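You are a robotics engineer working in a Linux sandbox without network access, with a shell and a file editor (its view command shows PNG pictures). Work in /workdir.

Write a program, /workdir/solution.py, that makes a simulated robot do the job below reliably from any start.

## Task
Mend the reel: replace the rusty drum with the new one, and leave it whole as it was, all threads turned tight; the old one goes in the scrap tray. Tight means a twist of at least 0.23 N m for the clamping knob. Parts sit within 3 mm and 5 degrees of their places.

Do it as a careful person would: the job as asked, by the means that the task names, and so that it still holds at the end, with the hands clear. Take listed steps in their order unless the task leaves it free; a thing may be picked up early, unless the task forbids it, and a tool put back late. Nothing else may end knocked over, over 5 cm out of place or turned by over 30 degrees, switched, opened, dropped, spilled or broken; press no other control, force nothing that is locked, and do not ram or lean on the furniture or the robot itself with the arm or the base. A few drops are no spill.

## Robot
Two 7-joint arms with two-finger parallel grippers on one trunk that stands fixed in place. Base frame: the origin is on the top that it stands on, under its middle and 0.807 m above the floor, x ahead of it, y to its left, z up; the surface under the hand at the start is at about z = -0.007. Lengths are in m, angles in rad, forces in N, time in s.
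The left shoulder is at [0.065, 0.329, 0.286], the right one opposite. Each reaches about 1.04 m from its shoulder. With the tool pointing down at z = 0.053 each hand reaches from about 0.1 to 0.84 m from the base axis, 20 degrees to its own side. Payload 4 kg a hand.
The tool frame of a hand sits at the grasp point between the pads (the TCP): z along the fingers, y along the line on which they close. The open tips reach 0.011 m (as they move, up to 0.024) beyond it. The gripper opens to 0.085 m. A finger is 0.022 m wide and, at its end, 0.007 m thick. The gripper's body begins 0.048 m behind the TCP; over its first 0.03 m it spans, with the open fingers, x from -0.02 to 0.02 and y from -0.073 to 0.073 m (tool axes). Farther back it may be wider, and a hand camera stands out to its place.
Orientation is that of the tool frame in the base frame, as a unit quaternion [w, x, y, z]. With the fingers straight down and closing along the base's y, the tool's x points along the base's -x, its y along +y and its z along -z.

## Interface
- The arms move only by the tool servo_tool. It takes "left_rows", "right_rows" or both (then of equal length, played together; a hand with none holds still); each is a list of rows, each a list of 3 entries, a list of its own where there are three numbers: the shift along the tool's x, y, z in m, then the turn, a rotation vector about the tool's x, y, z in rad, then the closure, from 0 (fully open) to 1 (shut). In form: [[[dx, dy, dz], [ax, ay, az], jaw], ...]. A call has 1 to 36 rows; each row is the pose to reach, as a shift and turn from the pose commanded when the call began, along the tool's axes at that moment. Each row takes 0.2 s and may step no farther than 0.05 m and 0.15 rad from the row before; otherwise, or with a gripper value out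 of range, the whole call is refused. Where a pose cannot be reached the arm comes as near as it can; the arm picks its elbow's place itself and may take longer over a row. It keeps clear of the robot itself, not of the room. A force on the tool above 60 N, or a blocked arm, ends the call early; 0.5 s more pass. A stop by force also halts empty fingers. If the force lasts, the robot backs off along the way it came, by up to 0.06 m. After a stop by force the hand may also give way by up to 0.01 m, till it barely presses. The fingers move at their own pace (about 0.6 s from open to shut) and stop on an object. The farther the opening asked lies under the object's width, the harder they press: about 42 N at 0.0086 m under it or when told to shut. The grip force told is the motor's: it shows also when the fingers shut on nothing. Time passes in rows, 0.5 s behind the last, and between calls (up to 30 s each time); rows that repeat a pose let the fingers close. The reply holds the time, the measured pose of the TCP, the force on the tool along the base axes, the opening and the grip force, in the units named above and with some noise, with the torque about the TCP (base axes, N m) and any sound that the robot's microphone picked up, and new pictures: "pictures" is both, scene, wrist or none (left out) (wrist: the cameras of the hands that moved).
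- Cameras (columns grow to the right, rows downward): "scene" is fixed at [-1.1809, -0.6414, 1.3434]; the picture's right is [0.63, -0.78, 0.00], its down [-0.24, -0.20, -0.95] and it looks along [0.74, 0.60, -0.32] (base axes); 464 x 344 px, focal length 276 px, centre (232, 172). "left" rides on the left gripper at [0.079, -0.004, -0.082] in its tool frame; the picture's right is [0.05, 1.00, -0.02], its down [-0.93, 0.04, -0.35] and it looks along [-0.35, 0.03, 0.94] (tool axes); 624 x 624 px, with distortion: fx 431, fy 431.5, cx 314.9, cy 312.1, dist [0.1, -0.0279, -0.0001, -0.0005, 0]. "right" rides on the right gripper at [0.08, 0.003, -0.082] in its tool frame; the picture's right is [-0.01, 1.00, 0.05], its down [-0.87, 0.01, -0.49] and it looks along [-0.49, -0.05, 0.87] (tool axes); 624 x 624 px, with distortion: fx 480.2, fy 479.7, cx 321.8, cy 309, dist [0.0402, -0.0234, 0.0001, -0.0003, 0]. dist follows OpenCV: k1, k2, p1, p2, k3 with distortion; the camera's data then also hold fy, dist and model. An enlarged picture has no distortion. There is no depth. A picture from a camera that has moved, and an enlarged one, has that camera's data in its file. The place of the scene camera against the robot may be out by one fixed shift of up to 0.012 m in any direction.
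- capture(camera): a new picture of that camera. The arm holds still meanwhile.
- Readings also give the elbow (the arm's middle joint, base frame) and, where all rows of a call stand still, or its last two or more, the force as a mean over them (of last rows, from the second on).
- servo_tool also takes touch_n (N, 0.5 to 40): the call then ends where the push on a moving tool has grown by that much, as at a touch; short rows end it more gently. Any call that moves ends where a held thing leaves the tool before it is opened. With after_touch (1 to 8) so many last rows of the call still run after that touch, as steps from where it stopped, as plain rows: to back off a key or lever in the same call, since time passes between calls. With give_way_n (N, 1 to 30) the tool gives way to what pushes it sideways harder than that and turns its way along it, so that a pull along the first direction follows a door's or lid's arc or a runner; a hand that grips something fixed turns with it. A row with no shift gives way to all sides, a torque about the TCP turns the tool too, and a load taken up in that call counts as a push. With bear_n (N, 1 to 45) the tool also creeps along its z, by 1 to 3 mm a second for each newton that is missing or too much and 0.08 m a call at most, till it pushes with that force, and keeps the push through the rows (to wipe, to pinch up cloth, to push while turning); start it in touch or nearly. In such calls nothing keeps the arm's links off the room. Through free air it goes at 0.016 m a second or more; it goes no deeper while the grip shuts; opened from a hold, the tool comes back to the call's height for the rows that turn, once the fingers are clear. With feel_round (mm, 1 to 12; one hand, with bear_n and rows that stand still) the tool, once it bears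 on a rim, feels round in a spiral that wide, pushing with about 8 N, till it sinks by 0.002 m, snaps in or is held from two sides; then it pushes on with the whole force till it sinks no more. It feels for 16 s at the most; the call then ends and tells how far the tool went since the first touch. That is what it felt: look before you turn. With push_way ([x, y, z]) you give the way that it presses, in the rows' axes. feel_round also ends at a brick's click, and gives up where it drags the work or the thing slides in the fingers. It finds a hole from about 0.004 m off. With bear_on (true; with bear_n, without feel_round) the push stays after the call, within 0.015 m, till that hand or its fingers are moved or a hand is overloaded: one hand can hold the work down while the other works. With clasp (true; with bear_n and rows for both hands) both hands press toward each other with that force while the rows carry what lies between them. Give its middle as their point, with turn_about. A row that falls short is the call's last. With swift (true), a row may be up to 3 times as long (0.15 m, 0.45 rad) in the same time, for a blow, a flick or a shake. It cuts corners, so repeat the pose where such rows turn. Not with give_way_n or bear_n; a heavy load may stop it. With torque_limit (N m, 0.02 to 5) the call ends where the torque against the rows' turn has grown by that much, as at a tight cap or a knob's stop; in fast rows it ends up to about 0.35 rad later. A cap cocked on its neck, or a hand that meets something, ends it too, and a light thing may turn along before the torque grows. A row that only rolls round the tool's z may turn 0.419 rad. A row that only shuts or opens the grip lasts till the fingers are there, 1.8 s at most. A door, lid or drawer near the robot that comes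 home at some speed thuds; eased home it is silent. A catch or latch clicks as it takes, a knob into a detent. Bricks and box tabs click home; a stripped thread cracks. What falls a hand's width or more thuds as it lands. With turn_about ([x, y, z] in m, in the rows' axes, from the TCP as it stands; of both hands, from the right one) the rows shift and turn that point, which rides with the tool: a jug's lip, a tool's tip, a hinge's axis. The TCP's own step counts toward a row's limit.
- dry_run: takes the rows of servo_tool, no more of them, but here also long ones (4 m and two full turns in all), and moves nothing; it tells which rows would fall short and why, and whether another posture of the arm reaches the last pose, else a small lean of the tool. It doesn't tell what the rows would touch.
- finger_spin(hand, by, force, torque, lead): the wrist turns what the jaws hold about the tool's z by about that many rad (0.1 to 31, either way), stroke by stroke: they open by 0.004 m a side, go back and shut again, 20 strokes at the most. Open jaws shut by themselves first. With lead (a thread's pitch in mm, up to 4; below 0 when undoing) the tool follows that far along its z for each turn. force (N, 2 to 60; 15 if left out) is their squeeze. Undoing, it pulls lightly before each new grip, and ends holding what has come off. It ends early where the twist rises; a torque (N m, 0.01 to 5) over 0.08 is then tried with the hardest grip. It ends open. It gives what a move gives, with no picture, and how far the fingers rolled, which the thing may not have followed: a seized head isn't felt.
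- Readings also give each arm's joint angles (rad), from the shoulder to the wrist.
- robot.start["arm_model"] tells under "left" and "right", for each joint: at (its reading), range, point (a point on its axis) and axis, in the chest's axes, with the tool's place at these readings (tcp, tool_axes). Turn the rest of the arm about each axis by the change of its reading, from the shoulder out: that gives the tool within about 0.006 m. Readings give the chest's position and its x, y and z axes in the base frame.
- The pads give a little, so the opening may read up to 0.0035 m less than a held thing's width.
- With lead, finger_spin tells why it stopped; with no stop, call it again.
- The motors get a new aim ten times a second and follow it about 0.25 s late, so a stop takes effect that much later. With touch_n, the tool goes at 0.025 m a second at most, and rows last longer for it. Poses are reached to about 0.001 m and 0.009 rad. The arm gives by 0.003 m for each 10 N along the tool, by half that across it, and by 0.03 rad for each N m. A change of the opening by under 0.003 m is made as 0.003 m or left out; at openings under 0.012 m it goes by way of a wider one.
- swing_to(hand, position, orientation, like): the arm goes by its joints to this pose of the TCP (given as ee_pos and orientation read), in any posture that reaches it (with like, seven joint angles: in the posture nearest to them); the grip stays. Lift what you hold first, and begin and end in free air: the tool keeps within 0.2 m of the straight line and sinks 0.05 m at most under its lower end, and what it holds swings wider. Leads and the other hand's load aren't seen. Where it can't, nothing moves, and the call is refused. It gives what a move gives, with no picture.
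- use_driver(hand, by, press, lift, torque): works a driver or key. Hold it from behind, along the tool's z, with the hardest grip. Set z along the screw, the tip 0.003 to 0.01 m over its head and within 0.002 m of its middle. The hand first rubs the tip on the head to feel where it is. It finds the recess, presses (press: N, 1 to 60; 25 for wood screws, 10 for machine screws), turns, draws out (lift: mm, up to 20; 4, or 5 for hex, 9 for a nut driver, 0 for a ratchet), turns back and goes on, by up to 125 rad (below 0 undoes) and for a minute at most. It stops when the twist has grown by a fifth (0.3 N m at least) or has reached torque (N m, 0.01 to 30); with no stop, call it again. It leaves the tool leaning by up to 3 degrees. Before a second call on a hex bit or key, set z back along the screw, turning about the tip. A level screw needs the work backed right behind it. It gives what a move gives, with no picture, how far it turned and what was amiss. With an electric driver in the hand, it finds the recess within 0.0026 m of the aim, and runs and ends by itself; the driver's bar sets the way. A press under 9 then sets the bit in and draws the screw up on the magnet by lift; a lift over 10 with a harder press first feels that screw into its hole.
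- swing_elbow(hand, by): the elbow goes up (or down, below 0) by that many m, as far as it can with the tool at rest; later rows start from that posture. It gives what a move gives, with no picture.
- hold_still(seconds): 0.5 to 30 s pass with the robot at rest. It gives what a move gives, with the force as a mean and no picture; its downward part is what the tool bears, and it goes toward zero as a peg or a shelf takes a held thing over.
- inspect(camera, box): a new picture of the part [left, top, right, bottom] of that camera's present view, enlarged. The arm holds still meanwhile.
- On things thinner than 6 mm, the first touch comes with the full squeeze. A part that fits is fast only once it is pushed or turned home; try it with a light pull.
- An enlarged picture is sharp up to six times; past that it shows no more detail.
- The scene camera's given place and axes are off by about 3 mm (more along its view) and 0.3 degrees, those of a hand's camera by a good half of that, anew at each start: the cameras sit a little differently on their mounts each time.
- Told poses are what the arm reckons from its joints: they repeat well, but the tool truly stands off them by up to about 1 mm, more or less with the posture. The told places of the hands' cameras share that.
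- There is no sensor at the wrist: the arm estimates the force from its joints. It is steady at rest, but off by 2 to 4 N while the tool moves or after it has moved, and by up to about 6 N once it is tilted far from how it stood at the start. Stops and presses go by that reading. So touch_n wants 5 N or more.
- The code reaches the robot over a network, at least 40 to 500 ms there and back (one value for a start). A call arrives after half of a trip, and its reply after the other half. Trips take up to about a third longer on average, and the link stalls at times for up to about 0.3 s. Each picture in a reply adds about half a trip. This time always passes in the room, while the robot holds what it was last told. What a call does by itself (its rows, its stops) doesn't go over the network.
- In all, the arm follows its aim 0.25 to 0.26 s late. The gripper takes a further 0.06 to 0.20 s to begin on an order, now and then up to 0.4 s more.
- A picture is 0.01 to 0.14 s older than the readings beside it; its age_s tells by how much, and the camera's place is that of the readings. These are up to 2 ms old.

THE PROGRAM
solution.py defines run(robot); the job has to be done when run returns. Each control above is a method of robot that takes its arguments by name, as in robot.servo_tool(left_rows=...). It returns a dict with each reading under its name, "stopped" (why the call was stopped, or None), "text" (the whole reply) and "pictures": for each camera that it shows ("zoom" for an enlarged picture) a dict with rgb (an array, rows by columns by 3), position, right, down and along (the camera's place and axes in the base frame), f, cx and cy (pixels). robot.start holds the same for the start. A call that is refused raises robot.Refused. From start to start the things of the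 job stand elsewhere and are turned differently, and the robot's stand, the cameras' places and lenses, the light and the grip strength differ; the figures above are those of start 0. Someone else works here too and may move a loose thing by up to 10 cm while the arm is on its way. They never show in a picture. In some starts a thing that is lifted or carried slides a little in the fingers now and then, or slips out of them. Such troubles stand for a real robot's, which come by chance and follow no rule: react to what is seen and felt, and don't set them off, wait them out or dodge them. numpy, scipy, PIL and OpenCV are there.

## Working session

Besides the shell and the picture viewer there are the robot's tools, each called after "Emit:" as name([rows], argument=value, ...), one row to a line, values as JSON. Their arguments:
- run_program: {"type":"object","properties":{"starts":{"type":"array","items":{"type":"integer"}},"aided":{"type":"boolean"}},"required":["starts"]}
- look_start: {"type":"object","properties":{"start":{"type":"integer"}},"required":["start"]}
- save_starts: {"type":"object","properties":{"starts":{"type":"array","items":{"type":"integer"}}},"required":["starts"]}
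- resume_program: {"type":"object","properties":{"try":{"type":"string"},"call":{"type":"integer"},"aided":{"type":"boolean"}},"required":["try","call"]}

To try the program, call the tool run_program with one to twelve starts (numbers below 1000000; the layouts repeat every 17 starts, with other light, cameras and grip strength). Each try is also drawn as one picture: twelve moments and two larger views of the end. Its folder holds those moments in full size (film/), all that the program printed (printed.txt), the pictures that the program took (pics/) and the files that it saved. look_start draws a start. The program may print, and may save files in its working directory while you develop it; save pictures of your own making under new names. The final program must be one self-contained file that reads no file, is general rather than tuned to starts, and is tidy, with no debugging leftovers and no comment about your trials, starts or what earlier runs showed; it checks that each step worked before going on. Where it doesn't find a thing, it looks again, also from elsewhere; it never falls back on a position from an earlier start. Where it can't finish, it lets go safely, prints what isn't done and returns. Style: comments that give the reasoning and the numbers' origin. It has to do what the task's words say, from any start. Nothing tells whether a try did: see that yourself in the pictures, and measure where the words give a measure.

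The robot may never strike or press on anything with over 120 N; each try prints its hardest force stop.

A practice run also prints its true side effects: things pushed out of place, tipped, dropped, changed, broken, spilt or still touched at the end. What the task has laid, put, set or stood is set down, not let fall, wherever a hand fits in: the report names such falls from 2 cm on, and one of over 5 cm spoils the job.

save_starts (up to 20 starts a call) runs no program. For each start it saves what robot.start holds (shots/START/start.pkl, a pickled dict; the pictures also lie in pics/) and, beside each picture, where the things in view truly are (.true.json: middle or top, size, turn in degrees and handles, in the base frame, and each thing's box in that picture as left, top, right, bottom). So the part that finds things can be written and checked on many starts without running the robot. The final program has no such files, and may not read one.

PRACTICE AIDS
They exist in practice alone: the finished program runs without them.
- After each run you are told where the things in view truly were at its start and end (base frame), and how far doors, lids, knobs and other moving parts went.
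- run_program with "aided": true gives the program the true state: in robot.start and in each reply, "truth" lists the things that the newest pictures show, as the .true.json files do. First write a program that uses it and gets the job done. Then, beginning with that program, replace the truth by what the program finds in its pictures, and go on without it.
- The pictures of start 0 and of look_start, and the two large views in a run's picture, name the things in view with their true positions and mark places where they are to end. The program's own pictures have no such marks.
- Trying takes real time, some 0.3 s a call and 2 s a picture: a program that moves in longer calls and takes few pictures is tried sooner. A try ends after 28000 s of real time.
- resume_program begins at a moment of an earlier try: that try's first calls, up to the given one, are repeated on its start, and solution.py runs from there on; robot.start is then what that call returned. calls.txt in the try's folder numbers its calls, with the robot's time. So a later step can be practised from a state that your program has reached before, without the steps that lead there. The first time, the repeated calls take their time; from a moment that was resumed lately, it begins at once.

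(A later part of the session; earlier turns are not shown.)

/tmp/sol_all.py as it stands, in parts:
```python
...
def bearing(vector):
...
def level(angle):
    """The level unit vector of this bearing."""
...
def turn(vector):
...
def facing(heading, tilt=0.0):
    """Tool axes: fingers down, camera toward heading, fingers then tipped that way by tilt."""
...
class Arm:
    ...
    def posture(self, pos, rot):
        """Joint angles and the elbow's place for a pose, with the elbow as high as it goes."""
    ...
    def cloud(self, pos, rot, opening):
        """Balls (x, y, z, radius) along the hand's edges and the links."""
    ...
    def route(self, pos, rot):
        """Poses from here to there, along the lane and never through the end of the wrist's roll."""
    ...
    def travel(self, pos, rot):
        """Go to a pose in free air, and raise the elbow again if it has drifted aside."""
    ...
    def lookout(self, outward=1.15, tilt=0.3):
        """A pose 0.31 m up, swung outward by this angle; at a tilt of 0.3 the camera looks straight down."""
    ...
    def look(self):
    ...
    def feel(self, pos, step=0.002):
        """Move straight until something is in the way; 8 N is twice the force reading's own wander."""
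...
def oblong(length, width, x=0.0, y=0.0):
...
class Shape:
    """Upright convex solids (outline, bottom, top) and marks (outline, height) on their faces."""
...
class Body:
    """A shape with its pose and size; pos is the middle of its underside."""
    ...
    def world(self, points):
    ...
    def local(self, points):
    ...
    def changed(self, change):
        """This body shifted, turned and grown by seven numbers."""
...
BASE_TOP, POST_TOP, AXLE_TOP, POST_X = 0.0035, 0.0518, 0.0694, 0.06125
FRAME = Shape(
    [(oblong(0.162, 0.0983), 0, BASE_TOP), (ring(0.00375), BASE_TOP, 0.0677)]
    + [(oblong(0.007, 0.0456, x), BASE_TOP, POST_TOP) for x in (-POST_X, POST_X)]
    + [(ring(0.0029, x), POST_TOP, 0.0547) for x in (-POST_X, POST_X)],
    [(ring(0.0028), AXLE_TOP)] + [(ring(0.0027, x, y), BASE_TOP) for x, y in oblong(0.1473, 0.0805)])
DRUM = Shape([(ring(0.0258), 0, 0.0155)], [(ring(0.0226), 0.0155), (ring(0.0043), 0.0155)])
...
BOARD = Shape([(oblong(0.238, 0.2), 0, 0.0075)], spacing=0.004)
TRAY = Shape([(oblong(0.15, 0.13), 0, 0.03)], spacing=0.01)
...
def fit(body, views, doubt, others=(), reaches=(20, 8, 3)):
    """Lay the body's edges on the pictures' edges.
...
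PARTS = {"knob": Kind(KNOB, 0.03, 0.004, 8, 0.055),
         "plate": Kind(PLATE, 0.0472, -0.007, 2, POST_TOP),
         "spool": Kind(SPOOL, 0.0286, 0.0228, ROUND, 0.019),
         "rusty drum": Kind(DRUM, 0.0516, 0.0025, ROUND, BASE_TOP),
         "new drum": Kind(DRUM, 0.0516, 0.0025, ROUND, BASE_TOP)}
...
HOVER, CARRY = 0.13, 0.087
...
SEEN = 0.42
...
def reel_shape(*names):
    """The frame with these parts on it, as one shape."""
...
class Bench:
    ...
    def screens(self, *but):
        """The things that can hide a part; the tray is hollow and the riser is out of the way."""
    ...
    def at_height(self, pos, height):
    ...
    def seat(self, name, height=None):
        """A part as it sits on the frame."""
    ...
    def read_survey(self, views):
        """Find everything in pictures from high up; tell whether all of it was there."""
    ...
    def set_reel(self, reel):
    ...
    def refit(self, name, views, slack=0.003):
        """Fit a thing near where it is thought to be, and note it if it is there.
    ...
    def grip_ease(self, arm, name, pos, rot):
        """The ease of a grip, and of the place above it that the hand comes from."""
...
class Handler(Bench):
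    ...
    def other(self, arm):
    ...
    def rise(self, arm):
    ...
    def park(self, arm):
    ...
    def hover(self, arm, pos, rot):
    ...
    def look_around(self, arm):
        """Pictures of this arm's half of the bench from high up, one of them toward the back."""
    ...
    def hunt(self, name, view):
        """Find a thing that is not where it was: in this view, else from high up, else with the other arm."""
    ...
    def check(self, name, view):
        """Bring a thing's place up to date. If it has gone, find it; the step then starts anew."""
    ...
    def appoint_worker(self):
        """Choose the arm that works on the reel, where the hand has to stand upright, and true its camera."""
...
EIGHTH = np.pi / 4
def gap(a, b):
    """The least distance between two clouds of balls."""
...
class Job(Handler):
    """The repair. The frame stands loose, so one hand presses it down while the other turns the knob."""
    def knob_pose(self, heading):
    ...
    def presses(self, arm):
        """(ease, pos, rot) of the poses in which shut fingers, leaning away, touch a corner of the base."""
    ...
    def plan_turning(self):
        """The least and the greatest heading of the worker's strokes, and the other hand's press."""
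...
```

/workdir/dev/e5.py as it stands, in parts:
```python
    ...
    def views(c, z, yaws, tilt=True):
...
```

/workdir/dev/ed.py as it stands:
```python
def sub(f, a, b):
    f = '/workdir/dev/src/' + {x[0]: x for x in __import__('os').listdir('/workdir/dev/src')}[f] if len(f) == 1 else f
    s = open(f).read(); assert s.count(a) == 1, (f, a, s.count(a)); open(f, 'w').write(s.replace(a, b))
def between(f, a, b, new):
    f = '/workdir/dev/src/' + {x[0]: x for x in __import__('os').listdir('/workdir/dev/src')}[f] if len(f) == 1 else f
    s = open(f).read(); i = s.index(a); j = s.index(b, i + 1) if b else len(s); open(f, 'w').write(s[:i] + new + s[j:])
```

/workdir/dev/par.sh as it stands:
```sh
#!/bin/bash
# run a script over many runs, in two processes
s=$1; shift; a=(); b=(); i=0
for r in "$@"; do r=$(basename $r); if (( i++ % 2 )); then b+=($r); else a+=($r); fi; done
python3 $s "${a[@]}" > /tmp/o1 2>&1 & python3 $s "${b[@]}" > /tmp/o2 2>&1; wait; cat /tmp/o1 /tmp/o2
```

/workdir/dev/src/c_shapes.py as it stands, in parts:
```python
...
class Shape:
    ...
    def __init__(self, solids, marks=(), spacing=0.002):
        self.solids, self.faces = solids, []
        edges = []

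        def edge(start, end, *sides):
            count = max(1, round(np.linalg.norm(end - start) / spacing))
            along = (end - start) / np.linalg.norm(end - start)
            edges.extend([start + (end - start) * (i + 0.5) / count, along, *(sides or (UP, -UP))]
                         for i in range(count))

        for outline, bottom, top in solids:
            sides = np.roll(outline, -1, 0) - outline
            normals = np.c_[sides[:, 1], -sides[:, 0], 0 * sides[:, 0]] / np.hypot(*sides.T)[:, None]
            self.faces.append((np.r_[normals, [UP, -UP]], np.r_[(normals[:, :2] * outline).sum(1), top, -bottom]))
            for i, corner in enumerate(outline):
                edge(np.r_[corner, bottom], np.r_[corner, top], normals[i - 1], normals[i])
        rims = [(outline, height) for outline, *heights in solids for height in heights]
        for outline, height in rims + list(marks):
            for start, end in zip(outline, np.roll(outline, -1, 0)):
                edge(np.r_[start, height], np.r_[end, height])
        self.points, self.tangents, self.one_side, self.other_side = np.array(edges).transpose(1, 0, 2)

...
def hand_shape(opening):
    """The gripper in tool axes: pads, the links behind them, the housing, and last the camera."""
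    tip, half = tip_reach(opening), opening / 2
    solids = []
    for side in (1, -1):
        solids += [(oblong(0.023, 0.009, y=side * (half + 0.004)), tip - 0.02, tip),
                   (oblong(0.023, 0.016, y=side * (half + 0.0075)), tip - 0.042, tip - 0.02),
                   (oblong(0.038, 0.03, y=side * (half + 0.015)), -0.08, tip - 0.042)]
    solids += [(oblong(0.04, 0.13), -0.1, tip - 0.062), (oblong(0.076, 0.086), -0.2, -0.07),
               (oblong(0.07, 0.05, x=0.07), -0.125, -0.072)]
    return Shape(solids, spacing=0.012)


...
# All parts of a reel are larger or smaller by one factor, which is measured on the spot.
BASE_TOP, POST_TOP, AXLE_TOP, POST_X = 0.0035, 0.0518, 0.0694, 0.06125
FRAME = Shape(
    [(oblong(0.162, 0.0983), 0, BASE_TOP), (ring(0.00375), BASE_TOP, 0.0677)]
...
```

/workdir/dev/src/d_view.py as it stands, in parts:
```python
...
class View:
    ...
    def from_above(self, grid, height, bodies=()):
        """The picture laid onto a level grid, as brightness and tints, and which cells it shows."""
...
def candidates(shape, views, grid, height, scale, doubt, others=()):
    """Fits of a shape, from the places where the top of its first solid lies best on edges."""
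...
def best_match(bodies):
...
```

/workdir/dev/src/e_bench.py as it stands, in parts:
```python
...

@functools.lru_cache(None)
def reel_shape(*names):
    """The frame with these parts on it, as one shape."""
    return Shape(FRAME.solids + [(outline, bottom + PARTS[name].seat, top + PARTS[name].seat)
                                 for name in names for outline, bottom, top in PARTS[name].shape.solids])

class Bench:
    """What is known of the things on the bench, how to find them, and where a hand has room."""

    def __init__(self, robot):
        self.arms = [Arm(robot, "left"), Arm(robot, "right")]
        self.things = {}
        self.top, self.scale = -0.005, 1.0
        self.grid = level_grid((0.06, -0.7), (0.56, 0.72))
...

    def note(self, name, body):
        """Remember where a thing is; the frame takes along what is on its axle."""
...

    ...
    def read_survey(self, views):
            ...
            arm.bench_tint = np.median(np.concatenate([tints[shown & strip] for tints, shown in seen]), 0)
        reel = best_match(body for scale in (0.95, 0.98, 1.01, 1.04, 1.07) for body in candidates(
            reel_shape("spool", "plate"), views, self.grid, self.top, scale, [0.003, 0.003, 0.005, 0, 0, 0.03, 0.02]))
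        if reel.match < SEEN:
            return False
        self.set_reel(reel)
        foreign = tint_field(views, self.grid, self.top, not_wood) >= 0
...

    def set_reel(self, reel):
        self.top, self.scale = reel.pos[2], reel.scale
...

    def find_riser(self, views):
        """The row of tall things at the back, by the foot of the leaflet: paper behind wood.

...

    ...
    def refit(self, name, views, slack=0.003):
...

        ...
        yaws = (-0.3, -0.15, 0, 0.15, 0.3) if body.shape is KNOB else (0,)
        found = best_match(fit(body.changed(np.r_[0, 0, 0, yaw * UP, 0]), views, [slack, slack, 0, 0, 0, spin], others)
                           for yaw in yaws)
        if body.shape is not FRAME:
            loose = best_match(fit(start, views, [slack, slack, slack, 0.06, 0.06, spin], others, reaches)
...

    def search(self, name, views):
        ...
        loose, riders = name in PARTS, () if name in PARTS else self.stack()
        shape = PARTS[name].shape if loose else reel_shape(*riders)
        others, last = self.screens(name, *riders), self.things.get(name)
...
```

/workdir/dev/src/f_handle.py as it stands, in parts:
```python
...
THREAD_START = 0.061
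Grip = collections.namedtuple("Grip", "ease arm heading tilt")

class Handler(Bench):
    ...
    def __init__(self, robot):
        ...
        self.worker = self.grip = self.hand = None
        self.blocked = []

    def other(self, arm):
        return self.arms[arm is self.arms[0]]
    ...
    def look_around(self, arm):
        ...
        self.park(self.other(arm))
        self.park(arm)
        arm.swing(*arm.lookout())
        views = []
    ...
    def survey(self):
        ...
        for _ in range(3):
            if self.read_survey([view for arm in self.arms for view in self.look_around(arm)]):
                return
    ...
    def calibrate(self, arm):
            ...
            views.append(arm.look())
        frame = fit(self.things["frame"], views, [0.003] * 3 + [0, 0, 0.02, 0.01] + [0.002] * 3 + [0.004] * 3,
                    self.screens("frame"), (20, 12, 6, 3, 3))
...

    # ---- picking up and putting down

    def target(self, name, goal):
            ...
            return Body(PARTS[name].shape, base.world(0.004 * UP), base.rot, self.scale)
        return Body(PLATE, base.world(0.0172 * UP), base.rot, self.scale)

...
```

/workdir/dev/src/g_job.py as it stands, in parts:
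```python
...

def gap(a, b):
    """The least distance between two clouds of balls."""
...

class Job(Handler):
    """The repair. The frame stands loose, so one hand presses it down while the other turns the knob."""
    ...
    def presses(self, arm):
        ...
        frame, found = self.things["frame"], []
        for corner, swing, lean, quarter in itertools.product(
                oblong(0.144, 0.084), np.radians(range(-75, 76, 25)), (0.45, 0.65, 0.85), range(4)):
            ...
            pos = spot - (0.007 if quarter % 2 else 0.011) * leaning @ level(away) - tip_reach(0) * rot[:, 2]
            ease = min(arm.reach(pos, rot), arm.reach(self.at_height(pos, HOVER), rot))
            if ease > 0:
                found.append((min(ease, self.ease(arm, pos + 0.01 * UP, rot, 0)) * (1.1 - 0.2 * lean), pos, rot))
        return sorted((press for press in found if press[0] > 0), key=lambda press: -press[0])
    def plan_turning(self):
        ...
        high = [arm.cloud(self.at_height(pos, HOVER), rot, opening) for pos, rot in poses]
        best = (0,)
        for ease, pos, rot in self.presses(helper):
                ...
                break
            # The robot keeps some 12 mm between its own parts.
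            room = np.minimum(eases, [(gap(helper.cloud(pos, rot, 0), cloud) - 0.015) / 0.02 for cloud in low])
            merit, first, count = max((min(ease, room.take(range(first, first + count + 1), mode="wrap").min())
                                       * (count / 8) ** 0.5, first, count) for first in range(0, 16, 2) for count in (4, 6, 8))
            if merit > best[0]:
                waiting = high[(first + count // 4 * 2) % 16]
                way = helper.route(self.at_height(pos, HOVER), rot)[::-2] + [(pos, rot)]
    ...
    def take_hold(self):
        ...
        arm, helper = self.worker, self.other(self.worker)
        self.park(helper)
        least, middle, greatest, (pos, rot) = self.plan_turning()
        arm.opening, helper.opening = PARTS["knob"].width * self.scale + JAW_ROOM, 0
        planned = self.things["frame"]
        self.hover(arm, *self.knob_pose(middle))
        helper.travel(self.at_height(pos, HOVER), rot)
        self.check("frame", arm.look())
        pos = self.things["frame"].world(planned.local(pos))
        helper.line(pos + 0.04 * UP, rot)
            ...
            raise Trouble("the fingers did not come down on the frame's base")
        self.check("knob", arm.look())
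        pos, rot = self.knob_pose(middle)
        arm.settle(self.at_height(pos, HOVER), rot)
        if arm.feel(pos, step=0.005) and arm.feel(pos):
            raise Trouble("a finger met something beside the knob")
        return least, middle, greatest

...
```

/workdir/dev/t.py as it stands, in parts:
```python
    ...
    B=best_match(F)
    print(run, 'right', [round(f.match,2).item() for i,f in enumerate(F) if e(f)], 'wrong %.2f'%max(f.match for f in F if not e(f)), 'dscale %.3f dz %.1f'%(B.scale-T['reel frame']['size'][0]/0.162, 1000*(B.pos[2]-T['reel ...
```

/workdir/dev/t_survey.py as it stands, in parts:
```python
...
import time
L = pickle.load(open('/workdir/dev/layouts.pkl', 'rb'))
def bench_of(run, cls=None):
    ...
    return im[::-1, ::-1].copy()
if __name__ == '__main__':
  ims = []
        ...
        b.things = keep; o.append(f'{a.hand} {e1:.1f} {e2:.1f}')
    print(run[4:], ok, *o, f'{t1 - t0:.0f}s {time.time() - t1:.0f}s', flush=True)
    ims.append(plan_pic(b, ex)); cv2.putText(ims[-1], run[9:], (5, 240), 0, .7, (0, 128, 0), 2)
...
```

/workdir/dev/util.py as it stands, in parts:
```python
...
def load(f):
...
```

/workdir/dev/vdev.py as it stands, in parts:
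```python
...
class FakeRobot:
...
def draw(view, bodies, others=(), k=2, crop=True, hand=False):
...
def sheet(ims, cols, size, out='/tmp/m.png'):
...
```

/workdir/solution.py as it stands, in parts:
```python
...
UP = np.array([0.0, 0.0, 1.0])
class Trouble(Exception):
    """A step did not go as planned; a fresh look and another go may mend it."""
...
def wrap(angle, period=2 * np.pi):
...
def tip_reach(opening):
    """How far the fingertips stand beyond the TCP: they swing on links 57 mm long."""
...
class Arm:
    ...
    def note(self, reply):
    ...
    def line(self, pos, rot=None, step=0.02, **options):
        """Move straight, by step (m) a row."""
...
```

```bash
cd /workdir/dev && python3 - <<'E'
from ed import *
between('f', '        frame = fit(self.things["frame"], views', '    # ---- picking up', '''        frame = fit(self.things["frame"], views, [0.003, 0.003, 0.005, 0, 0, 0.02, 0.01] + MOUNT_DOUBT,
                    self.screens("frame"), (20, 12, 6, 3, 3))
        if frame.match < SEEN:
            self.hunt("frame", views[-1])
            raise Trouble("the frame was not where it had been")
        arm.mount_error += frame.mount_change
        self.set_frame(frame)
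        # Upright views cannot tell the camera's height on the hand; shut fingers on the knob can.
        self.check("knob", views[-1])
        self.note("knob", fit(self.things["knob"], views, [0.001, 0.001, 0.002, 0, 0, 0.03], (), (8, 4, 3)))
        seen = self.things["knob"].world(KNOB_TOP * UP) + tip_reach(0) * UP
        arm.opening = 0
        self.hover(arm, seen, arm.rot)
        arm.line(seen + 0.008 * UP)
        if not (arm.feel(seen - 0.012 * UP, step=0.001) and arm.feel(seen - 0.012 * UP, step=0.001)):
            raise Trouble("the knob was not felt where it was seen")
        error = arm.pos[2] - seen[2]
        arm.mount_error[2] -= error
        self.set_frame(frame.changed(np.r_[error * UP, 0, 0, 0, 0]))
        self.rise(arm)
        # The other camera needs less; its pictures of the reel from high up do for it.
        reel = Body(reel_shape("spool", "plate"), self.things["frame"].pos, frame.rot, frame.scale)
        reel = fit(reel, [view for view in self.views if view.arm is not arm], [0.0003] * 2 + [0] * 5 + MOUNT_DOUBT)
        self.other(arm).mount_error += reel.mount_change * (reel.match > SEEN)

''')
sub('f', '''            if self.read_survey([view for arm in self.arms for view in self.look_around(arm)]):''', '''            self.views = [view for arm in self.arms for view in self.look_around(arm)]
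            if self.read_survey(self.views):''')
sub('f', 'self.blocked = []\n\n    def other', 'self.views, self.blocked = [], []\n\n    def other')
sub('f', 'Grip = coll', '''# How far a hand's camera may sit off its given place (m) and axes (rad).
MOUNT_DOUBT = [0.002, 0.002, 0.003, 0.004, 0.004, 0.004]
Grip = coll''')
sub('f', 'base.world(0.0172 * UP)', 'base.world(KNOB_TOP * UP)')
sub('c', 'BASE_TOP, POST_TOP, AXLE_TOP, POST_X = 0.0035, 0.0518, 0.0694, 0.06125', 'BASE_TOP, POST_TOP, AXLE_TOP, POST_X = 0.0035, 0.0518, 0.0694, 0.06125\nKNOB_TOP, BOARD_TOP = 0.0172, 0.0075')
between('e', '        self.set_reel(reel)', '        foreign', '''        self.things, self.top, self.scale = {"frame": Body(FRAME, reel.pos, reel.rot, reel.scale)}, reel.pos[2], reel.scale
        for name in ("rusty drum", "spool", "plate", "knob"):
            self.things[name] = self.seat(name)
''')
between('e', '    def set_reel', '    def find_riser', '''    def set_frame(self, frame):
        """Take a closer measurement of the frame, and with it of the bench's height and the parts' size."""
        stack = {name: self.things["frame"].local(self.things[name].pos) for name in self.stack()}
        self.things["frame"], self.top, self.scale = frame, frame.pos[2], frame.scale
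        for name, body in self.things.items():
            body.pos = frame.world(stack[name]) if name in stack else self.at_height(
                body.pos, BOARD_TOP * self.scale * (name == "new drum"))
            if name in PARTS:
                body.scale = self.scale

''')
E
cat >> hook.py <<'E'

import time as _time
_dbg = open('dbg.txt', 'w')
np.set_printoptions(precision=1, suppress=True, linewidth=200)
def D(*a): print(f'[{LOG.n} t={LOG.log[-1].get("t", 0) if LOG.log else 0:.0f}]', *a, file=_dbg, flush=True)
_print = print
def print(*a, **k):
    _print(*a, **k)
    if 'file' not in k: D('PRINT', *a)
_TN = {'frame': 'reel frame', 'knob': 'clamping knob', 'plate': 'side plate', 'spool': 'strap spool', 'new drum': 'new drum', 'rusty drum': 'rusty drum', 'tray': 'scrap tray'}
def _err(name, b):
    t = {x['name']: x for x in LOG.log[-1].get('truth') or []}.get(_TN.get(name))
    if not t: return ''
    h = max(s[2] for s in b.shape.solids) / 2
    return f"TRUE err {1000 * (b.world(h * UP) - t['centre'])} tilt {t.get('tilt')}"
def _wrap(cls, name, after):
    f = getattr(cls, name)
    def g(self, *a, **k):
        before = dict(getattr(self, 'things', {})); t0 = _time.process_time()
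        r = f(self, *a, **k); after(self, before, r, _time.process_time() - t0, *a, **k); return r
    setattr(cls, name, g)
STATES = []
def _state(s): return dict(n=LOG.n, things={k: (v.pos.copy(), v.rot.copy(), v.scale) for k, v in s.things.items()}, top=s.top, scale=s.scale, mount=[a.mount_error.copy() for a in s.arms], tint=[a.bench_tint for a in s.arms], worker=s.worker and s.worker.hand)
def _refit(s, before, r, dt, name, views, **k):
    b = s.things.get(name)
    if b is None or name not in before: return D('found', name, r, b and f'{b.match:.2f}')
    st = _state(s); st['before'] = {k: (v.pos, v.rot, v.scale) for k, v in before.items()}; st['name'] = name; STATES.append(st); _pickle.dump((STATES, s.taken), open('states.pkl', 'wb'))
    D('  fit', name, 'ok' if r else 'FAILED', f'{b.match:.2f} d', 1000 * (b.pos - before[name].pos), f'dyaw {np.degrees(wrap(b.yaw - before[name].yaw)):.1f} tilt {np.degrees(b.tilt):.1f} h {1000 * (b.pos[2] - s.top) / s.scale:.1f}', _err(name, b))
_wrap(Bench, 'refit', _refit); _wrap(Bench, 'search', _refit)
_wrap(Bench, 'read_survey', lambda s, b, r, dt, *a: D('survey', r, f'{dt:.0f}s'))
_wrap(Handler, 'calibrate', lambda s, b, r, dt, arm: D('calibrated', arm.hand, *[1000 * a.mount_error for a in s.arms], f'top {1000 * s.top:.1f} scale {s.scale:.3f}'))
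_wrap(Handler, 'plan', lambda s, b, r, dt, *a: D('PLAN', *a, f'{r.ease:.2f} {r.arm.hand} {r.heading:.2f} tilt {r.tilt} {dt:.0f}s'))
_wrap(Handler, 'pick', lambda s, b, r, dt, name, g: D('picked', name, g.arm.width))
_wrap(Handler, 'put', lambda s, b, r, dt, *a: D('put', *a, r, np.round(s.things[a[0]].pos * 1000)))
_wrap(Arm, 'feel', lambda s, b, r, dt, pos, **k: r and D('  touch', 1000 * (s.pos - pos), s.force))
_wrap(Job, 'plan_turning', lambda s, b, r, dt: D('turning', f'{s.turn_merit:.2f}', np.degrees(r[:3]), f'{dt:.0f}s'))
_wrap(Job, 'take_hold', lambda s, b, r, dt: D('hold', 1000 * s.press_error, s.other(s.worker).force))
_wrap(Job, 'stroke', lambda s, b, r, dt, *a, **k: D('  stroke', r[0], f'{r[1]:.2f} {r[2]:.2f} w {1000 * s.worker.width:.1f}', s.worker.force))
E
cat > build.sh <<'E'
#!/bin/bash
cd /workdir/dev; if [ "$1" = final ]; then cat src/*.py > ../solution.py; else cat src/*.py $@ hook.py > ../solution.py; fi; python3 -m py_compile ../solution.py && wc -l ../solution.py
E
chmod +x build.sh; ./build.sh
```

```text
1337 ../solution.py
```

Emit:
run_program(starts=[0], aided=true)

```text
start 0: the program ran to its end; ended at 134 s after 45 calls; force stops 0; side effects: none; picture: runs/022_start0/film.png
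truly, at the start (base frame, m): reel frame middle [0.186, 0.057, 0.029], turned -72.0 degrees; new drum middle [0.205, -0.121, 0.009], turned 140.0 degrees; strap spool middle [0.186, 0.057, 0.03], turned -72.0 degrees; side plate middle [0.186, 0.057, 0.048], turned -72.0 degrees; reel scrap top [0.251, 0.337, -0.003], turned -113.0 degrees; reel leaflet middle [0.529, 0.03, 0.261], turned -90.0 degrees; leaflet riser middle [0.511, 0.031, 0.061], turned -90.0 degrees; punch lever middle [0.599, 0.463, 0.273], turned to -0.0 degrees (shut 0.0, open 60.0); reel parts board middle [0.253, -0.233, 0.002], turned -89.0 degrees; punch pins middle [0.609, 0.463, 0.068], slid to -0.0 (shut 0.0, open 0.015); punch waste drawer middle [0.505, 0.464, 0.005], slid to 0.0 (shut 0.0, open 0.117); scrap tray middle [0.251, 0.337, 0.008], turned -113.0 degrees; heavy hole punch middle [0.541, 0.463, 0.044], turned -90.0 degrees; label roll lid middle [0.609, -0.342, 0.092], turned to -0.0 degrees (shut 0.0, open 100.0); postage label printer middle [0.562, -0.342, 0.04], turned -90.0 degrees
truly, at the end (base frame, m): reel frame middle [0.186, 0.057, 0.029], turned -72.0 degrees; new drum middle [0.205, -0.121, 0.009], turned 140.0 degrees; strap spool middle [0.186, 0.057, 0.03], turned -72.0 degrees; side plate middle [0.186, 0.057, 0.048], turned -72.0 degrees; clamping knob middle [0.186, 0.057, 0.059], turned -72.0 degrees; reel scrap top [0.251, 0.337, -0.003], turned -113.0 degrees; scrap tray middle [0.251, 0.337, 0.008], turned -113.0 degrees; reel parts board middle [0.253, -0.233, 0.002], turned -89.0 degrees; sticky tape middle [-0.03, 0.268, 0.002], turned -92.0 degrees; leaflet riser middle [0.511, 0.031, 0.061], turned -90.0 degrees; reel leaflet middle [0.529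, 0.03, 0.261], turned -90.0 degrees; top left bench drawer middle [0.181, 0.351, -0.154], slid to 0.0 (shut 0.0, open 0.45); punch lever middle [0.599, 0.463, 0.273], turned to -0.0 degrees (shut 0.0, open 60.0)
truly, parts that move: punch lever turns from 0 (shut) to 60 (open) degrees: -0 at the start, -0 to -0 on the way, -0 at the end; punch pins slides from 0 (shut) to 15 (open) mm: -0 at the start, -0 to -0 on the way, -0 at the end; punch waste drawer slides from 0 (shut) to 117 (open) mm: 0 at the start, 0 to 0 on the way, 0 at the end; label roll lid turns from 0 (shut) to 100 (open) degrees: -0 at the start, -0 to -0 on the way, -0 at the end; top left bench drawer slides from 0 (shut) to 450 (open) mm: 0 at the start, 0 to 0 on the way, 0 at the end; postage label printer print button slides from 0 (shut) to 2 (open) mm: -0 at the start, -0 to -0 on the way, -0 at the end; postal scale tare button slides from 0 (shut) to 2 (open) mm: -0 at the start, -0 to -0 on the way, -0 at the end; calculator one key slides from 0 (shut) to 2 (open) mm: -0 at the start, -0 to -0 on the way, -0 at the end
Traceback (most recent call last):
  File "solution.py", line 1296, in run
    try: _run(LOG)
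         ~~~~^^^^^
  File "solution.py", line 1263, in run
    job.unscrew()
    ~~~~~~~~~~~^^
  File "solution.py", line 1226, in unscrew
    least, heading, greatest = self.take_hold()
                               ~~~~~~~~~~~~~~^^
  File "solution.py", line 1319, in g
    r = f(self, *a, **k); after(self, before, r, _time.process_time() - t0, *a, **k); return r
  File "solution.py", line 1186, in take_hold
    least, middle, greatest, (pos, rot) = self.plan_turning()
                                          ~~~~~~~~~~~~~~~~~^^
  File "solution.py", line 1319, in g
    r = f(self, *a, **k); after(self, before, r, _time.process_time() - t0, *a, **k); return r
  File "solution.py", line 1178, in plan_turning
    raise Trouble("the hands have no room to hold the frame and turn the knob")
<run_path>.Trouble: the hands have no room to hold the frame and turn the knob

calls 45 pictures 14
```

```bash
cd /workdir/dev && cat ../runs/022_start0/dbg.txt && cat > t_plan.py <<'E'
from vdev import *
import time
L = pickle.load(open('/workdir/dev/layouts.pkl', 'rb'))
ST = pickle.load(open('/workdir/shots/0/start.pkl', 'rb'))
def job_of(n, shift=(0, 0, 0), dyaw=0):
    T = L[n]; j = Job(FakeRobot(ST)); f = T['reel frame']; j.top = f['foot_top_z'][0]; j.scale = f['size'][0] / 0.162
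    B = lambda shape, t, z=0, s=None: Body(shape, j.at_height(np.array(t['centre']), z), turn(np.radians(t['yaw']) * UP), s or j.scale)
    j.things['frame'] = B(FRAME, f).changed(np.r_[shift, 0, 0, dyaw, 0])
    for name in ("rusty drum", "spool", "plate", "knob"): j.things[name] = j.seat(name)
    j.things['tray'] = B(TRAY, T['scrap tray'], 0, 1); j.things['board'] = B(BOARD, T['reel parts board']); j.things['new drum'] = B(DRUM, T['new drum'], 0.0075)
    r = T['leaflet riser']; yaw = np.radians(r['yaw'] + 90)
    steps = Shape([(oblong(0.4, 2, 0.165), 0, 0.137), (oblong(0.4, 2, 0.2), 0, 0.2), (oblong(0.4, 2, 0.24), 0, 0.4)], spacing=1)
    j.things['riser'] = Body(steps, j.at_height(np.array(r['centre']) - 0.075 * level(yaw), 0), turn(yaw * UP))
    for a in j.arms: a.pos, a.rot = a.lookout(); a.joints = a.posture(a.pos, a.rot)[0]
    j.calibrate = lambda arm: None
    return j
if __name__ == '__main__':
  for n in map(int, sys.argv[1:]):
    j = job_of(n); j.appoint_worker(); h = j.other(j.worker); t0 = time.time(); P = j.presses(h); t1 = time.time()
    try:
        r = j.plan_turning(); pos, rot = r[3]; o = f"{j.turn_merit:.2f} sweep {np.degrees(r[2] - r[0]):.0f} at {1000 * (pos - j.things['frame'].pos)[:2].round(3)} lean {np.arccos(-rot[2, 2]):.2f} toward {np.degrees(bearing(-rot[:, 2])):.0f} cam {rot[:, 0].round(1)}"
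    except Trouble: o = 'NONE'
    print(n, j.worker.hand, len(P), o, f'{t1 - t0:.0f}s {time.time() - t1:.0f}s', flush=True)
E
./par.sh t_plan.py $(seq 0 16)
```

```text
[30 t=70] found new drum True 0.77
[30 t=70] survey True 30s
[40 t=125]   fit frame ok 0.82 d [-0. -0.  0.] dyaw 0.0 tilt 0.0 h 0.0 TRUE err [ 0.1 -0.2 -0.7] tilt 0
[40 t=125]   fit knob ok 0.73 d [ 0.9 -0.5  0. ] dyaw 22.0 tilt 0.0 h 55.0 TRUE err [ 1.  -0.7  0. ] tilt 0
[43 t=131]   touch [ 0.4 -0.2 12. ] [-0.3 -0.1  0.6]
[44 t=133]   touch [ 0.4 -0.2 12. ] [-0.2 -0.5  1. ]
[45 t=134] calibrated right [-0.9  0.1  0.4  0.9  3.   4. ] [ 2.2 -3.7 -0.3 -9.9 -5.1 -4.3] top -6.7 scale 1.035
[45 t=134] PRINT Traceback (most recent call last):
  File "solution.py", line 1296, in run
    try: _run(LOG)
         ~~~~^^^^^
  File "solution.py", line 1263, in run
    job.unscrew()
    ~~~~~~~~~~~^^
  File "solution.py", line 1226, in unscrew
    least, heading, greatest = self.take_hold()
                               ~~~~~~~~~~~~~~^^
  File "solution.py", line 1319, in g
    r = f(self, *a, **k); after(self, before, r, _time.process_time() - t0, *a, **k); return r
  File "solution.py", line 1186, in take_hold
    least, middle, greatest, (pos, rot) = self.plan_turning()
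                                          ~~~~~~~~~~~~~~~~~^^
  File "solution.py", line 1319, in g
    r = f(self, *a, **k); after(self, before, r, _time.process_time() - t0, *a, **k); return r
  File "solution.py", line 1178, in plan_turning
    raise Trouble("the hands have no room to hold the frame and turn the knob")
<run_path>.Trouble: the hands have no room to hold the frame and turn the knob

[45 t=134] PRINT calls 45 pictures 14
0 right 50 NONE 0s 1s
2 right 73 NONE 0s 1s
4 right 72 NONE 0s 1s
6 right 63 NONE 0s 1s
8 right 69 NONE 0s 1s
10 right 41 0.12 sweep 90 at [-3. 88.] lean 0.45 toward 92 cam [-0.   0.9 -0.4] 0s 1s
12 right 39 NONE 0s 1s
14 right 85 NONE 0s 1s
16 right 64 NONE 0s 1s
1 right 86 0.23 sweep 90 at [68. 58.] lean 0.65 toward 64 cam [ 0.4  0.7 -0.6] 0s 1s
3 right 57 NONE 0s 1s
5 right 37 NONE 0s 1s
7 right 93 NONE 0s 1s
9 right 52 NONE 0s 1s
11 right 76 NONE 0s 1s
13 right 88 0.23 sweep 90 at [25. 85.] lean 0.65 toward 50 cam [ 0.5  0.6 -0.6] 0s 1s
15 right 66 0.21 sweep 180 at [38. 85.] lean 0.65 toward 43 cam [ 0.6  0.5 -0.6] 0s 1s
```

```bash
cd /workdir/dev && cat > t.py <<'E'
from t_plan import *
for n in (0,5,3):
    j = job_of(n); j.appoint_worker(); arm=j.worker; h = j.other(arm); P=j.presses(h)
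    opening=0.045
    poses = [j.knob_pose(i * EIGHTH / 2) for i in range(16)]
    print(n,'eases', np.array([j.grip_ease(arm, "knob", *pose) for pose in poses]).round(1))
    low = [arm.cloud(pos, rot, opening) for pos, rot in poses]
    high = [arm.cloud(j.at_height(pos, HOVER), rot, opening) for pos, rot in poses]
    for e,pos,rot in P[:24:3]:
        c=h.cloud(pos,rot,0); c2=h.cloud(j.at_height(pos,HOVER),rot,0)
        print(f"{e:.2f} {1000*(pos - j.things['frame'].pos)[:2].round(3)} lean {np.arccos(-rot[2, 2]):.2f} to {np.degrees(bearing(-rot[:, 2])):.0f} cam {rot[:, 0].round(1)}", [int(1000*gap(c,x)) for x in low[::2]], [int(1000*gap(c2,x)) for x in high[::2]])
E
python3 t.py
```

```text
0 eases [ 0.1  1.   1.   1.   1.   1.   1.   1.   1.   1.   1.   1.   0.9 -0.1 -1.1 -0.9]
0.79 [ 66. -61.] lean 0.45 to -67 cam [ 0.9  0.4 -0. ] [-26, -26, -26, -26, -26, -26, -26, -26] [-25, -25, -25, -25, -25, -25, -25, -25]
0.79 [-17. -88.] lean 0.45 to -77 cam [-1.  -0.2  0. ] [-79, -79, -79, -79, -79, -79, -79, -79] [-88, -88, -88, -88, -88, -88, -88, -88]
0.77 [ 64. -66.] lean 0.65 to -92 cam [ 1. -0. -0.] [-71, -71, -71, -71, -71, -71, -71, -71] [-77, -77, -77, -77, -77, -77, -77, -77]
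0.69 [26. 88.] lean 0.65 to 28 cam [ 0.5 -0.9  0. ] [25, 7, 14, 11, 25, 7, 14, 41] [15, 6, 4, 2, 4, 6, 7, 21]
0.59 [ 68. -57.] lean 0.45 to 8 cam [-0.1  1.  -0. ] [11, 0, 4, 2, 14, 23, 4, 2] [5, 4, 3, 3, 5, 5, 4, 3]
0.59 [22. 86.] lean 0.45 to 28 cam [-0.5  0.9 -0. ] [18, 2, 4, 0, 11, 2, 4, 25] [5, 3, 4, 4, 5, 3, 4, 5]
0.52 [ 68. -58.] lean 0.45 to -17 cam [-0.3 -1.   0. ] [10, 5, 9, 6, 19, 30, 9, 6] [2, 6, 4, 3, 2, 8, 4, 3]
0.49 [ 68. -55.] lean 0.45 to 33 cam [ 0.5 -0.8  0. ] [8, -14, -15, 2, 8, 20, 5, 2] [4, 2, 1, 2, 4, 11, 1, 2]
5 eases [ 1.   1.   1.   1.   1.   1.   1.   1.   1.   1.   0.9 -0.1 -1.  -0.9  0.   1. ]
0.71 [ 13. -85.] lean 0.45 to -57 cam [-0.8 -0.5  0. ] [-90, -90, -90, -90, -90, -90, -90, -90] [-80, -80, -80, -80, -80, -80, -80, -80]
0.57 [-8. 90.] lean 0.65 to 73 cam [-1.   0.3 -0. ] [26, 7, 14, 9, 21, 7, 14, 41] [8, 6, 3, 2, 5, 6, 3, 19]
0.49 [ 15. -83.] lean 0.45 to -32 cam [-0.5 -0.8  0. ] [-66, -66, -66, -66, -66, -66, -66, -66] [-60, -60, -60, -60, -60, -60, -60, -60]
0.43 [ 10. -85.] lean 0.45 to -107 cam [-1.   0.3  0. ] [-27, -27, -27, -27, -27, -27, -27, -27] [-41, -41, -41, -41, -41, -41, -41, -41]
0.40 [  7. -83.] lean 0.45 to -157 cam [ 0.4 -0.9 -0. ] [4, 3, 4, 14, 4, 3, -19, -15] [0, 0, 0, 0, 0, 0, 0, 0]
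0.28 [ 12. -85.] lean 0.45 to -82 cam [-1.  -0.1  0. ] [-55, -55, -55, -55, -55, -55, -55, -55] [-67, -67, -67, -67, -67, -67, -67, -67]
0.23 [ 75. -39.] lean 0.65 to -97 cam [-1.   0.1  0. ] [-53, -53, -53, -53, -53, -53, -53, -53] [-63, -63, -63, -63, -63, -63, -63, -63]
0.23 [-10.  85.] lean 0.45 to 73 cam [ 1.  -0.3 -0. ] [14, 5, 8, 4, 6, 5, 8, 25] [4, 3, 2, 4, 3, 3, 2, 6]
3 eases [-0.5  0.5  1.   0.8  0.5  0.4  1.   1.   1.   1.   1.   1.   1.   0.5 -0.5 -1.5]
0.75 [-50. -74.] lean 0.65 to -78 cam [-1.  -0.2  0. ] [-66, -66, -66, -66, -66, -66, -66, -66] [-73, -73, -73, -73, -73, -73, -73, -73]
0.74 [-31.  81.] lean 0.45 to 87 cam [ 1. -0.  0.] [19, 22, 3, 3, 7, 7, 3, 3] [6, 3, 1, 1, 3, 3, 1, 1]
0.73 [-31.  81.] lean 0.45 to 87 cam [-1.  0. -0.] [19, 22, 3, 3, 8, 7, 3, 3] [6, 3, 1, 1, 3, 3, 1, 1]
0.46 [-57. -73.] lean 0.65 to -128 cam [ 0.8 -0.6 -0. ] [-35, -35, -35, -35, -35, -35, -35, -35] [-12, -12, -12, -12, -12, -12, -12, -12]
0.38 [-35.  86.] lean 0.65 to 112 cam [-0.9 -0.4 -0. ] [29, 39, 13, 11, 15, 8, 13, 11] [12, 20, 3, 5, 4, 5, 3, 5]
0.36 [-51. -70.] lean 0.45 to -78 cam [-1.  -0.2  0. ] [-77, -77, -77, -77, -77, -77, -77, -77] [-72, -72, -72, -72, -72, -72, -72, -72]
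0.33 [-60. -70.] lean 0.65 to -153 cam [-0.4  0.9  0. ] [0, 0, 0, 0, 0, 0, 0, 0] [4, 6, 4, 20, 9, 6, 4, 3]
0.32 [-33.  81.] lean 0.45 to 112 cam [0.9 0.4 0. ] [14, 23, 4, 6, 4, 6, 4, 6] [2, 6, 2, 2, 2, 6, 2, 2]
```

```bash
cd /workdir/dev && python3 - <<'E'
from ed import *
between('c', '    solids += [(oblong(0.04, 0.13)', '    return Shape(solids, spacing=0.012)', '''    solids += [(oblong(0.04, min(0.13, 0.095 + opening)), -0.1, tip - 0.062), (oblong(0.022, 0.126), -0.1, tip - 0.078),
               (oblong(0.076, 0.086), -0.2, -0.07), (oblong(0.07, 0.05, x=0.07), -0.125, -0.072)]
''')
between('g', '        for corner, swing, lean, quarter', '            ease = min(arm.reach', '''        for corner, swing, lean, roll in itertools.product(
                oblong(0.144, 0.084), np.radians(range(-75, 76, 15)), (0.5, 0.65, 0.8, 0.95), np.arange(8) * EIGHTH):
            spot = frame.world(np.r_[corner, BASE_TOP])
            away = bearing(spot - frame.pos) + swing
            rot = turn(lean * np.cross(UP, level(away))) @ facing(away + roll)
            # It is the lowest edge of the fingertips, 22 by 14 mm together, that touches.
            pos = spot + rot @ (np.sign(rot[2].round(6)) * [0.011, 0.007, tip_reach(0)])
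''')
between('g', '        high = [arm.cloud', '        best = (0,)', '')
between('g', '            # The robot keeps some', '            merit, first, count', '''            pressing = helper.cloud(pos, rot, 0)
            room = np.minimum(eases, [room_between(pressing, cloud) for cloud in low])
''')
between('g', '                waiting = high', '            if merit > best[0]:\n                best =', '''                place, axes = poses[(first + count // 4 * 2) % 16]
                merit = min(merit, *(room_between(pressing, arm.cloud(*pose, opening))
                                     for pose in arm.route(self.at_height(place, HOVER), axes)))
''')
between('g', 'def gap(', 'class Job', '''def room_between(a, b):
    """The ease between two clouds of balls; the robot keeps some 12 mm between its own parts."""
    return ((cdist(a[:, :3], b[:, :3]) - a[:, 3:] - b[:, 3]).min() - 0.012) / 0.025


''')
sub('g', '        self.park(helper)\n        least', '        self.park(arm)\n        least')
sub('g', '''        self.hover(arm, *self.knob_pose(middle))
        helper.travel(self.at_height(pos, HOVER), rot)
        self.check("frame", arm.look())
''', '''        self.hover(helper, pos, rot)
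        self.check("frame", helper.look())
''')
sub('g', '''        self.check("knob", arm.look())
        pos, rot = self.knob_pose(middle)
''', '''        pos, rot = self.knob_pose(middle)
        arm.travel(self.at_height(pos, HOVER), rot)
        self.check("knob", arm.look())
        pos, rot = self.knob_pose(middle)
''')
sub('g', ' * (1.1 - 0.2 * lean)', '')
E
./par.sh t_plan.py $(seq 0 16)
```

```text
0 right 215 0.48 sweep 90 at [27. 93.] lean 0.80 toward 48 cam [ 0.7 -0.7  0. ] 1s 2s
2 right 232 0.53 sweep 90 at [58. 71.] lean 0.80 toward 53 cam [ 0.3 -0.8  0.5] 1s 2s
4 right 295 0.46 sweep 180 at [33. 91.] lean 0.80 toward 57 cam [ 0.8 -0.5  0. ] 1s 2s
6 right 192 0.44 sweep 90 at [10. 96.] lean 0.80 toward 71 cam [-0.9  0.3 -0. ] 1s 2s
8 right 207 0.41 sweep 180 at [48. 83.] lean 0.80 toward 47 cam [ 0.7 -0.7 -0. ] 1s 2s
10 right 197 0.58 sweep 90 at [-9. 94.] lean 0.80 toward 107 cam [ 0.5  0.7 -0.5] 1s 2s
12 right 125 0.42 sweep 180 at [-0. 97.] lean 0.95 toward 65 cam [-0.9  0.4 -0. ] 1s 2s
14 right 416 0.34 sweep 180 at [-58.  78.] lean 0.80 toward 100 cam [-1.  -0.2 -0. ] 1s 4s
16 right 280 0.49 sweep 90 at [50. 74.] lean 0.80 toward 58 cam [ 0.3 -0.8  0.5] 1s 2s
1 right 288 0.61 sweep 90 at [75. 60.] lean 0.95 toward 54 cam [ 0.3 -0.7  0.6] 1s 2s
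3 right 183 0.37 sweep 135 at [-33.  86.] lean 0.80 toward 82 cam [ 0.8  0.4 -0.5] 1s 2s
5 right 119 0.34 sweep 90 at [-9. 94.] lean 0.80 toward 83 cam [-1.   0.1  0. ] 1s 2s
7 right 387 0.63 sweep 90 at [59. 78.] lean 0.95 toward 55 cam [ 0.3 -0.7  0.6] 1s 2s
9 right 173 0.43 sweep 90 at [18. 87.] lean 0.80 toward 53 cam [-0.3  0.8 -0.5] 1s 2s
11 right 246 0.41 sweep 180 at [49. 83.] lean 0.95 toward 34 cam [-0.6  0.8 -0. ] 1s 2s
13 right 321 0.66 sweep 180 at [89. 30.] lean 0.95 toward 60 cam [ 0.4 -0.7  0.6] 1s 2s
15 right 206 0.64 sweep 90 at [39. 88.] lean 0.80 toward 68 cam [ 0.5 -0.7  0.5] 1s 1s
```

```bash
cd /workdir/dev && python3 - <<'E'
from ed import *
sub('g', '- 0.012) / 0.025', '- 0.012) / 0.015')
sub('c', 'self.solids, self.faces = solids, []', 'self.solids, self.marks, self.faces = solids, marks, []')
sub('c', '''

@functools.lru_cache(None)
def hand_shape''', '''

def joined(base, *others):
    """Upright bodies as one, in the axes of the first."""
    def placed(body, outline, *heights):
        points = base.local(body.world(np.c_[outline, np.zeros(len(outline))]))
        return points[:, :2], *(points[:, 2].mean() + heights)

    return Body(Shape([placed(body, *solid) for body in (base, *others) for solid in body.shape.solids],
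                      [placed(body, *mark) for body in (base, *others) for mark in body.shape.marks]),
                base.pos, base.rot, base.scale)


@functools.lru_cache(None)
def hand_shape''')
between('e', '@functools.lru_cache(None)\ndef reel_shape', 'class Bench', '')
between('e', '        reel = best_match(', '        if reel.match', '''        self.things = {"frame": Body(FRAME, np.zeros(3), np.eye(3), self.scale)}
        self.things.update({name: self.seat(name) for name in ("rusty drum", "spool", "plate", "knob")})
        reel = best_match(body for scale in (0.95, 0.98, 1.01, 1.04, 1.07) for body in candidates(
            self.reel().shape, views, self.grid, self.top, scale, [0.003, 0.003, 0.005, 0, 0, 0.03, 0.02]))
''')
between('e', '        self.things, self.top, self.scale = {"frame"', '        foreign', '''        self.set_frame(reel)
''')
sub('e', '''        self.things["frame"], self.top, self.scale = frame, frame.pos[2], frame.scale
''', '''        self.top, self.scale = frame.pos[2], frame.scale
        self.things["frame"] = Body(FRAME, frame.pos, frame.rot, frame.scale)
''')
sub('e', 'else reel_shape(*riders)', 'else self.reel().shape')
sub('e', '''    def note(self, name''', '''    def reel(self):
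        return joined(*(self.things[name] for name in ["frame", *self.stack()]))

    def note(self, name''')
between('e', '        found = best_match(fit(body.changed', '        if body.shape is not FRAME', '''        shift = [slack, slack, 0]
        if name in self.stack():
            shift = [0.0002, 0.0002, 0.002] if name == "knob" else [0.0007, 0.0007, 0.0005]
        found = best_match(fit(body.changed(np.r_[0, 0, 0, yaw * UP, 0]), views, shift + [0, 0, spin], others)
                           for yaw in yaws)
''')
between('f', '        frame = fit(self.things["frame"], views', '        seen = self', '''        doubt = [0.003, 0.003, 0.005, 0, 0, 0.02, 0.01] + MOUNT_DOUBT
        reel = fit(self.things["frame"], views, doubt, self.screens("frame"), (20, 12, 6, 3))
        if reel.match < SEEN:
            self.hunt("frame", views[-1])
            raise Trouble("the frame was not where it had been")
        # Only edges at several heights tell a turned camera from a shifted one, so the parts join in.
        for _ in range(2):
            arm.mount_error += reel.mount_change
            self.set_frame(reel)
            for name in self.stack():
                self.refit(name, views)
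            reel = fit(self.reel(), views, doubt, reaches=(5, 3, 3))
        arm.mount_error += reel.mount_change
        self.set_frame(reel)
        # Upright views cannot tell the camera's height on the hand; shut fingers on the knob can.
''')
sub('f', 'self.set_frame(frame.changed', 'self.set_frame(reel.changed')
between('f', '        reel = Body(reel_shape', '        self.other(arm).mount', '''        reel = fit(self.reel(), [view for view in self.views if view.arm is not arm], [0.0003] * 2 + [0] * 5 + MOUNT_DOUBT)
''')
E
cat > t.py <<'E'
from t_survey import *
np.set_printoptions(precision=1)
for run in sys.argv[1:]:
    b,V,S,T=bench_of(run, Job); n=10 if run>'022' else 8; views=V[n:] if n==10 else V[8:-1]; arm=views[0].arm; f=T['reel frame']; t0=time.time()
    b.things = {"frame": Body(FRAME, np.zeros(3), np.eye(3), 1)}; b.things.update({name: b.seat(name) for name in ("rusty drum", "spool", "plate", "knob")})
    strip = (b.grid[..., 0] < 0.36) & (np.abs(b.grid[..., 1]) < 0.55)
    seen = [view.from_above(b.grid, b.top) for view in V[:n] if view.arm is arm]; arm.bench_tint = np.median(np.concatenate([tints[shown & strip] for tints, shown in seen]), 0)
    b.set_frame(Body(FRAME, np.r_[f['centre'][:2], f['foot_top_z'][0]]+[0.002,-0.001,-0.003], turn(np.radians(f['yaw'])*UP), f['size'][0]/0.162))
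    doubt = [0.003, 0.003, 0.005, 0, 0, 0.02, 0.01] + MOUNT_DOUBT
    reel = fit(b.things["frame"], views, doubt, b.screens("frame"), (20, 12, 6, 3)); o=[f'{reel.match:.2f}', 1000*reel.mount_change]
    for _ in range(2):
        arm.mount_error += reel.mount_change; b.set_frame(reel)
        r=[b.refit(name, views) for name in b.stack()]
        reel = fit(b.reel(), views, doubt, reaches=(5, 3, 3))
    arm.mount_error += reel.mount_change; b.set_frame(reel)
    print(run[4:], len(views), *o, f'{reel.match:.2f}', 1000*arm.mount_error, *[f"{1000*b.things['frame'].local(b.things[k].pos)}{b.things[k].match:.2f}" for k in ('knob','plate','spool')], '%.0fs'%(time.time()-t0))
E
./par.sh t.py ../runs/02[012]_*
```

```text
start0 4 0.45 [ 1.  -1.2  0.8 -1.4 -1.   0.6] 0.33 [ 1.4 -1.5  1.4 -2.5 -1.   0.3] [ 0.1  0.1 54.5]0.69 [ 0.   0.  51.8]0.00 [ 0.  0. 19.]0.00 4s
start10 4 0.50 [ 0.  -2.2  0.9 -2.  -0.5  0.9] 0.38 [-0.1 -1.9  1.8 -1.4  0.1  3. ] [ 0.1  0.1 55.7]0.78 [ 0.   0.  51.8]0.00 [ 0.  0. 19.]0.00 4s
start12 4 0.47 [ 0.2  2.4 -0.2  2.2 -1.2 -0.9] 0.36 [ 0.3  1.9 -0.9  0.8 -1.2 -0.1] [ 0.1  0.1 55.7]0.79 [ 0.   0.  51.8]0.00 [ 0.  0. 19.]0.00 4s
start16 4 0.27 [ 0.6 -1.6  3.2 -9.3  5.3  0.2] 0.17 [  0.4  -4.6   4.2 -22.8   6.4   0.7] [ 0.  0. 55.]0.00 [ 0.   0.  51.8]0.00 [ 0.  0. 19.]0.00 4s
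start19 4 0.47 [ 0.5  0.2 -0.9 -0.2 -2.6 -0.8] 0.37 [ 0.3  0.3 -1.1  0.3 -2.  -1.5] [ 0.1 -0.1 55.2]0.81 [ 0.   0.  51.8]0.00 [ 0.  0. 19.]0.00 4s
start4 4 0.46 [ 1.5 -0.4  1.8  0.8 -0.5  0.1] 0.36 [ 1.4 -0.4  3.7  0.8 -0.2 -0.2] [ 0.   0.1 54.8]0.79 [ 0.   0.  51.8]0.00 [ 0.  0. 19.]0.00 4s
start6 4 0.51 [ 0.7  0.7 -0.7 -1.  -2.8 -0.4] 0.40 [ 0.4  0.9 -4.4 -0.3 -2.1  0. ] [-0.1 -0.  56.7]0.86 [ 0.   0.  51.8]0.00 [ 0.  0. 19.]0.00 4s
start0 4 0.47 [ 1.5 -2.4  0.9 -4.4 -2.9 -3.8] 0.35 [ 1.1 -1.7  2.4 -2.4 -2.3 -0.4] [ 0.   0.1 54.3]0.77 [ 0.   0.  51.8]0.00 [ 0.  0. 19.]0.00 4s
start14 4 0.46 [ 2.1  1.   0.7  0.3 -1.1 -0.5] 0.35 [ 2.3  0.2  1.5 -3.  -1.7 -0.2] [ 0.  -0.  56.7]0.74 [ 0.   0.  51.8]0.00 [ 0.  0. 19.]0.00 4s
start11 3 0.48 [-0.   0.3  1.5 -2.8 -4.5  0. ] 0.38 [-0.1  0.1  4.8 -3.8 -4.8  0.5] [ 0.  -0.  54.7]0.80 [ 0.   0.  51.8]0.00 [ 0.  0. 19.]0.00 3s
start13 4 0.50 [ 0.1 -2.  -0.3 -6.3  3.1  0.7] 0.39 [ 0.6 -0.2  0.1  0.9  2.1  1.7] [-0.2  0.  55.6]0.82 [ 0.   0.  51.8]0.00 [ 0.  0. 19.]0.00 4s
start18 4 0.47 [ 0.  -0.3 -1.1 -0.2 -0.1 -0.5] 0.36 [ 0.1 -0.3 -4.7  0.3  0.3 -2.5] [ 0.   0.  55.2]0.80 [ 0.   0.  51.8]0.00 [ 0.  0. 19.]0.00 4s
start3 3 0.51 [ 2.2  0.8 -1.3 -2.4 -1.7 -0.8] 0.37 [ 2.6  1.  -2.7 -1.  -2.7 -1.6] [-0.  -0.  54.6]0.76 [ 0.   0.  51.8]0.00 [ 0.  0. 19.]0.00 3s
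start5 4 0.50 [ 0.2 -0.9  0.7 -2.2 -3.3 -0.2] 0.38 [ 0.2 -1.2  1.1 -2.8 -3.1 -1.2] [ 0.   0.1 54.7]0.74 [ 0.   0.  51.8]0.00 [ 0.  0. 19.]0.00 4s
start9 4 0.48 [ 1.3 -0.5  1.5 -4.2 -2.5 -0. ] 0.37 [ 1.5 -0.2  5.7 -2.4 -2.2 -1.4] [-0.1  0.  56.1]0.80 [ 0.   0.  51.8]0.00 [ 0.  0. 19.]0.00 4s
```

```bash
cd /workdir/dev && cat >> t.py <<'E'
    sheet([draw(v,[b.things[k] for k in ('frame','knob','plate','spool')]) for v in views[:4:2]],2,800)
E
python3 t.py 022_start0
```

```text
start0 4 0.47 [ 1.5 -2.4  0.9 -4.4 -2.9 -3.8] 0.35 [ 1.1 -1.7  2.4 -2.4 -2.3 -0.4] [ 0.   0.1 54.3]0.77 [ 0.   0.  51.8]0.00 [ 0.  0. 19.]0.00 4s
```

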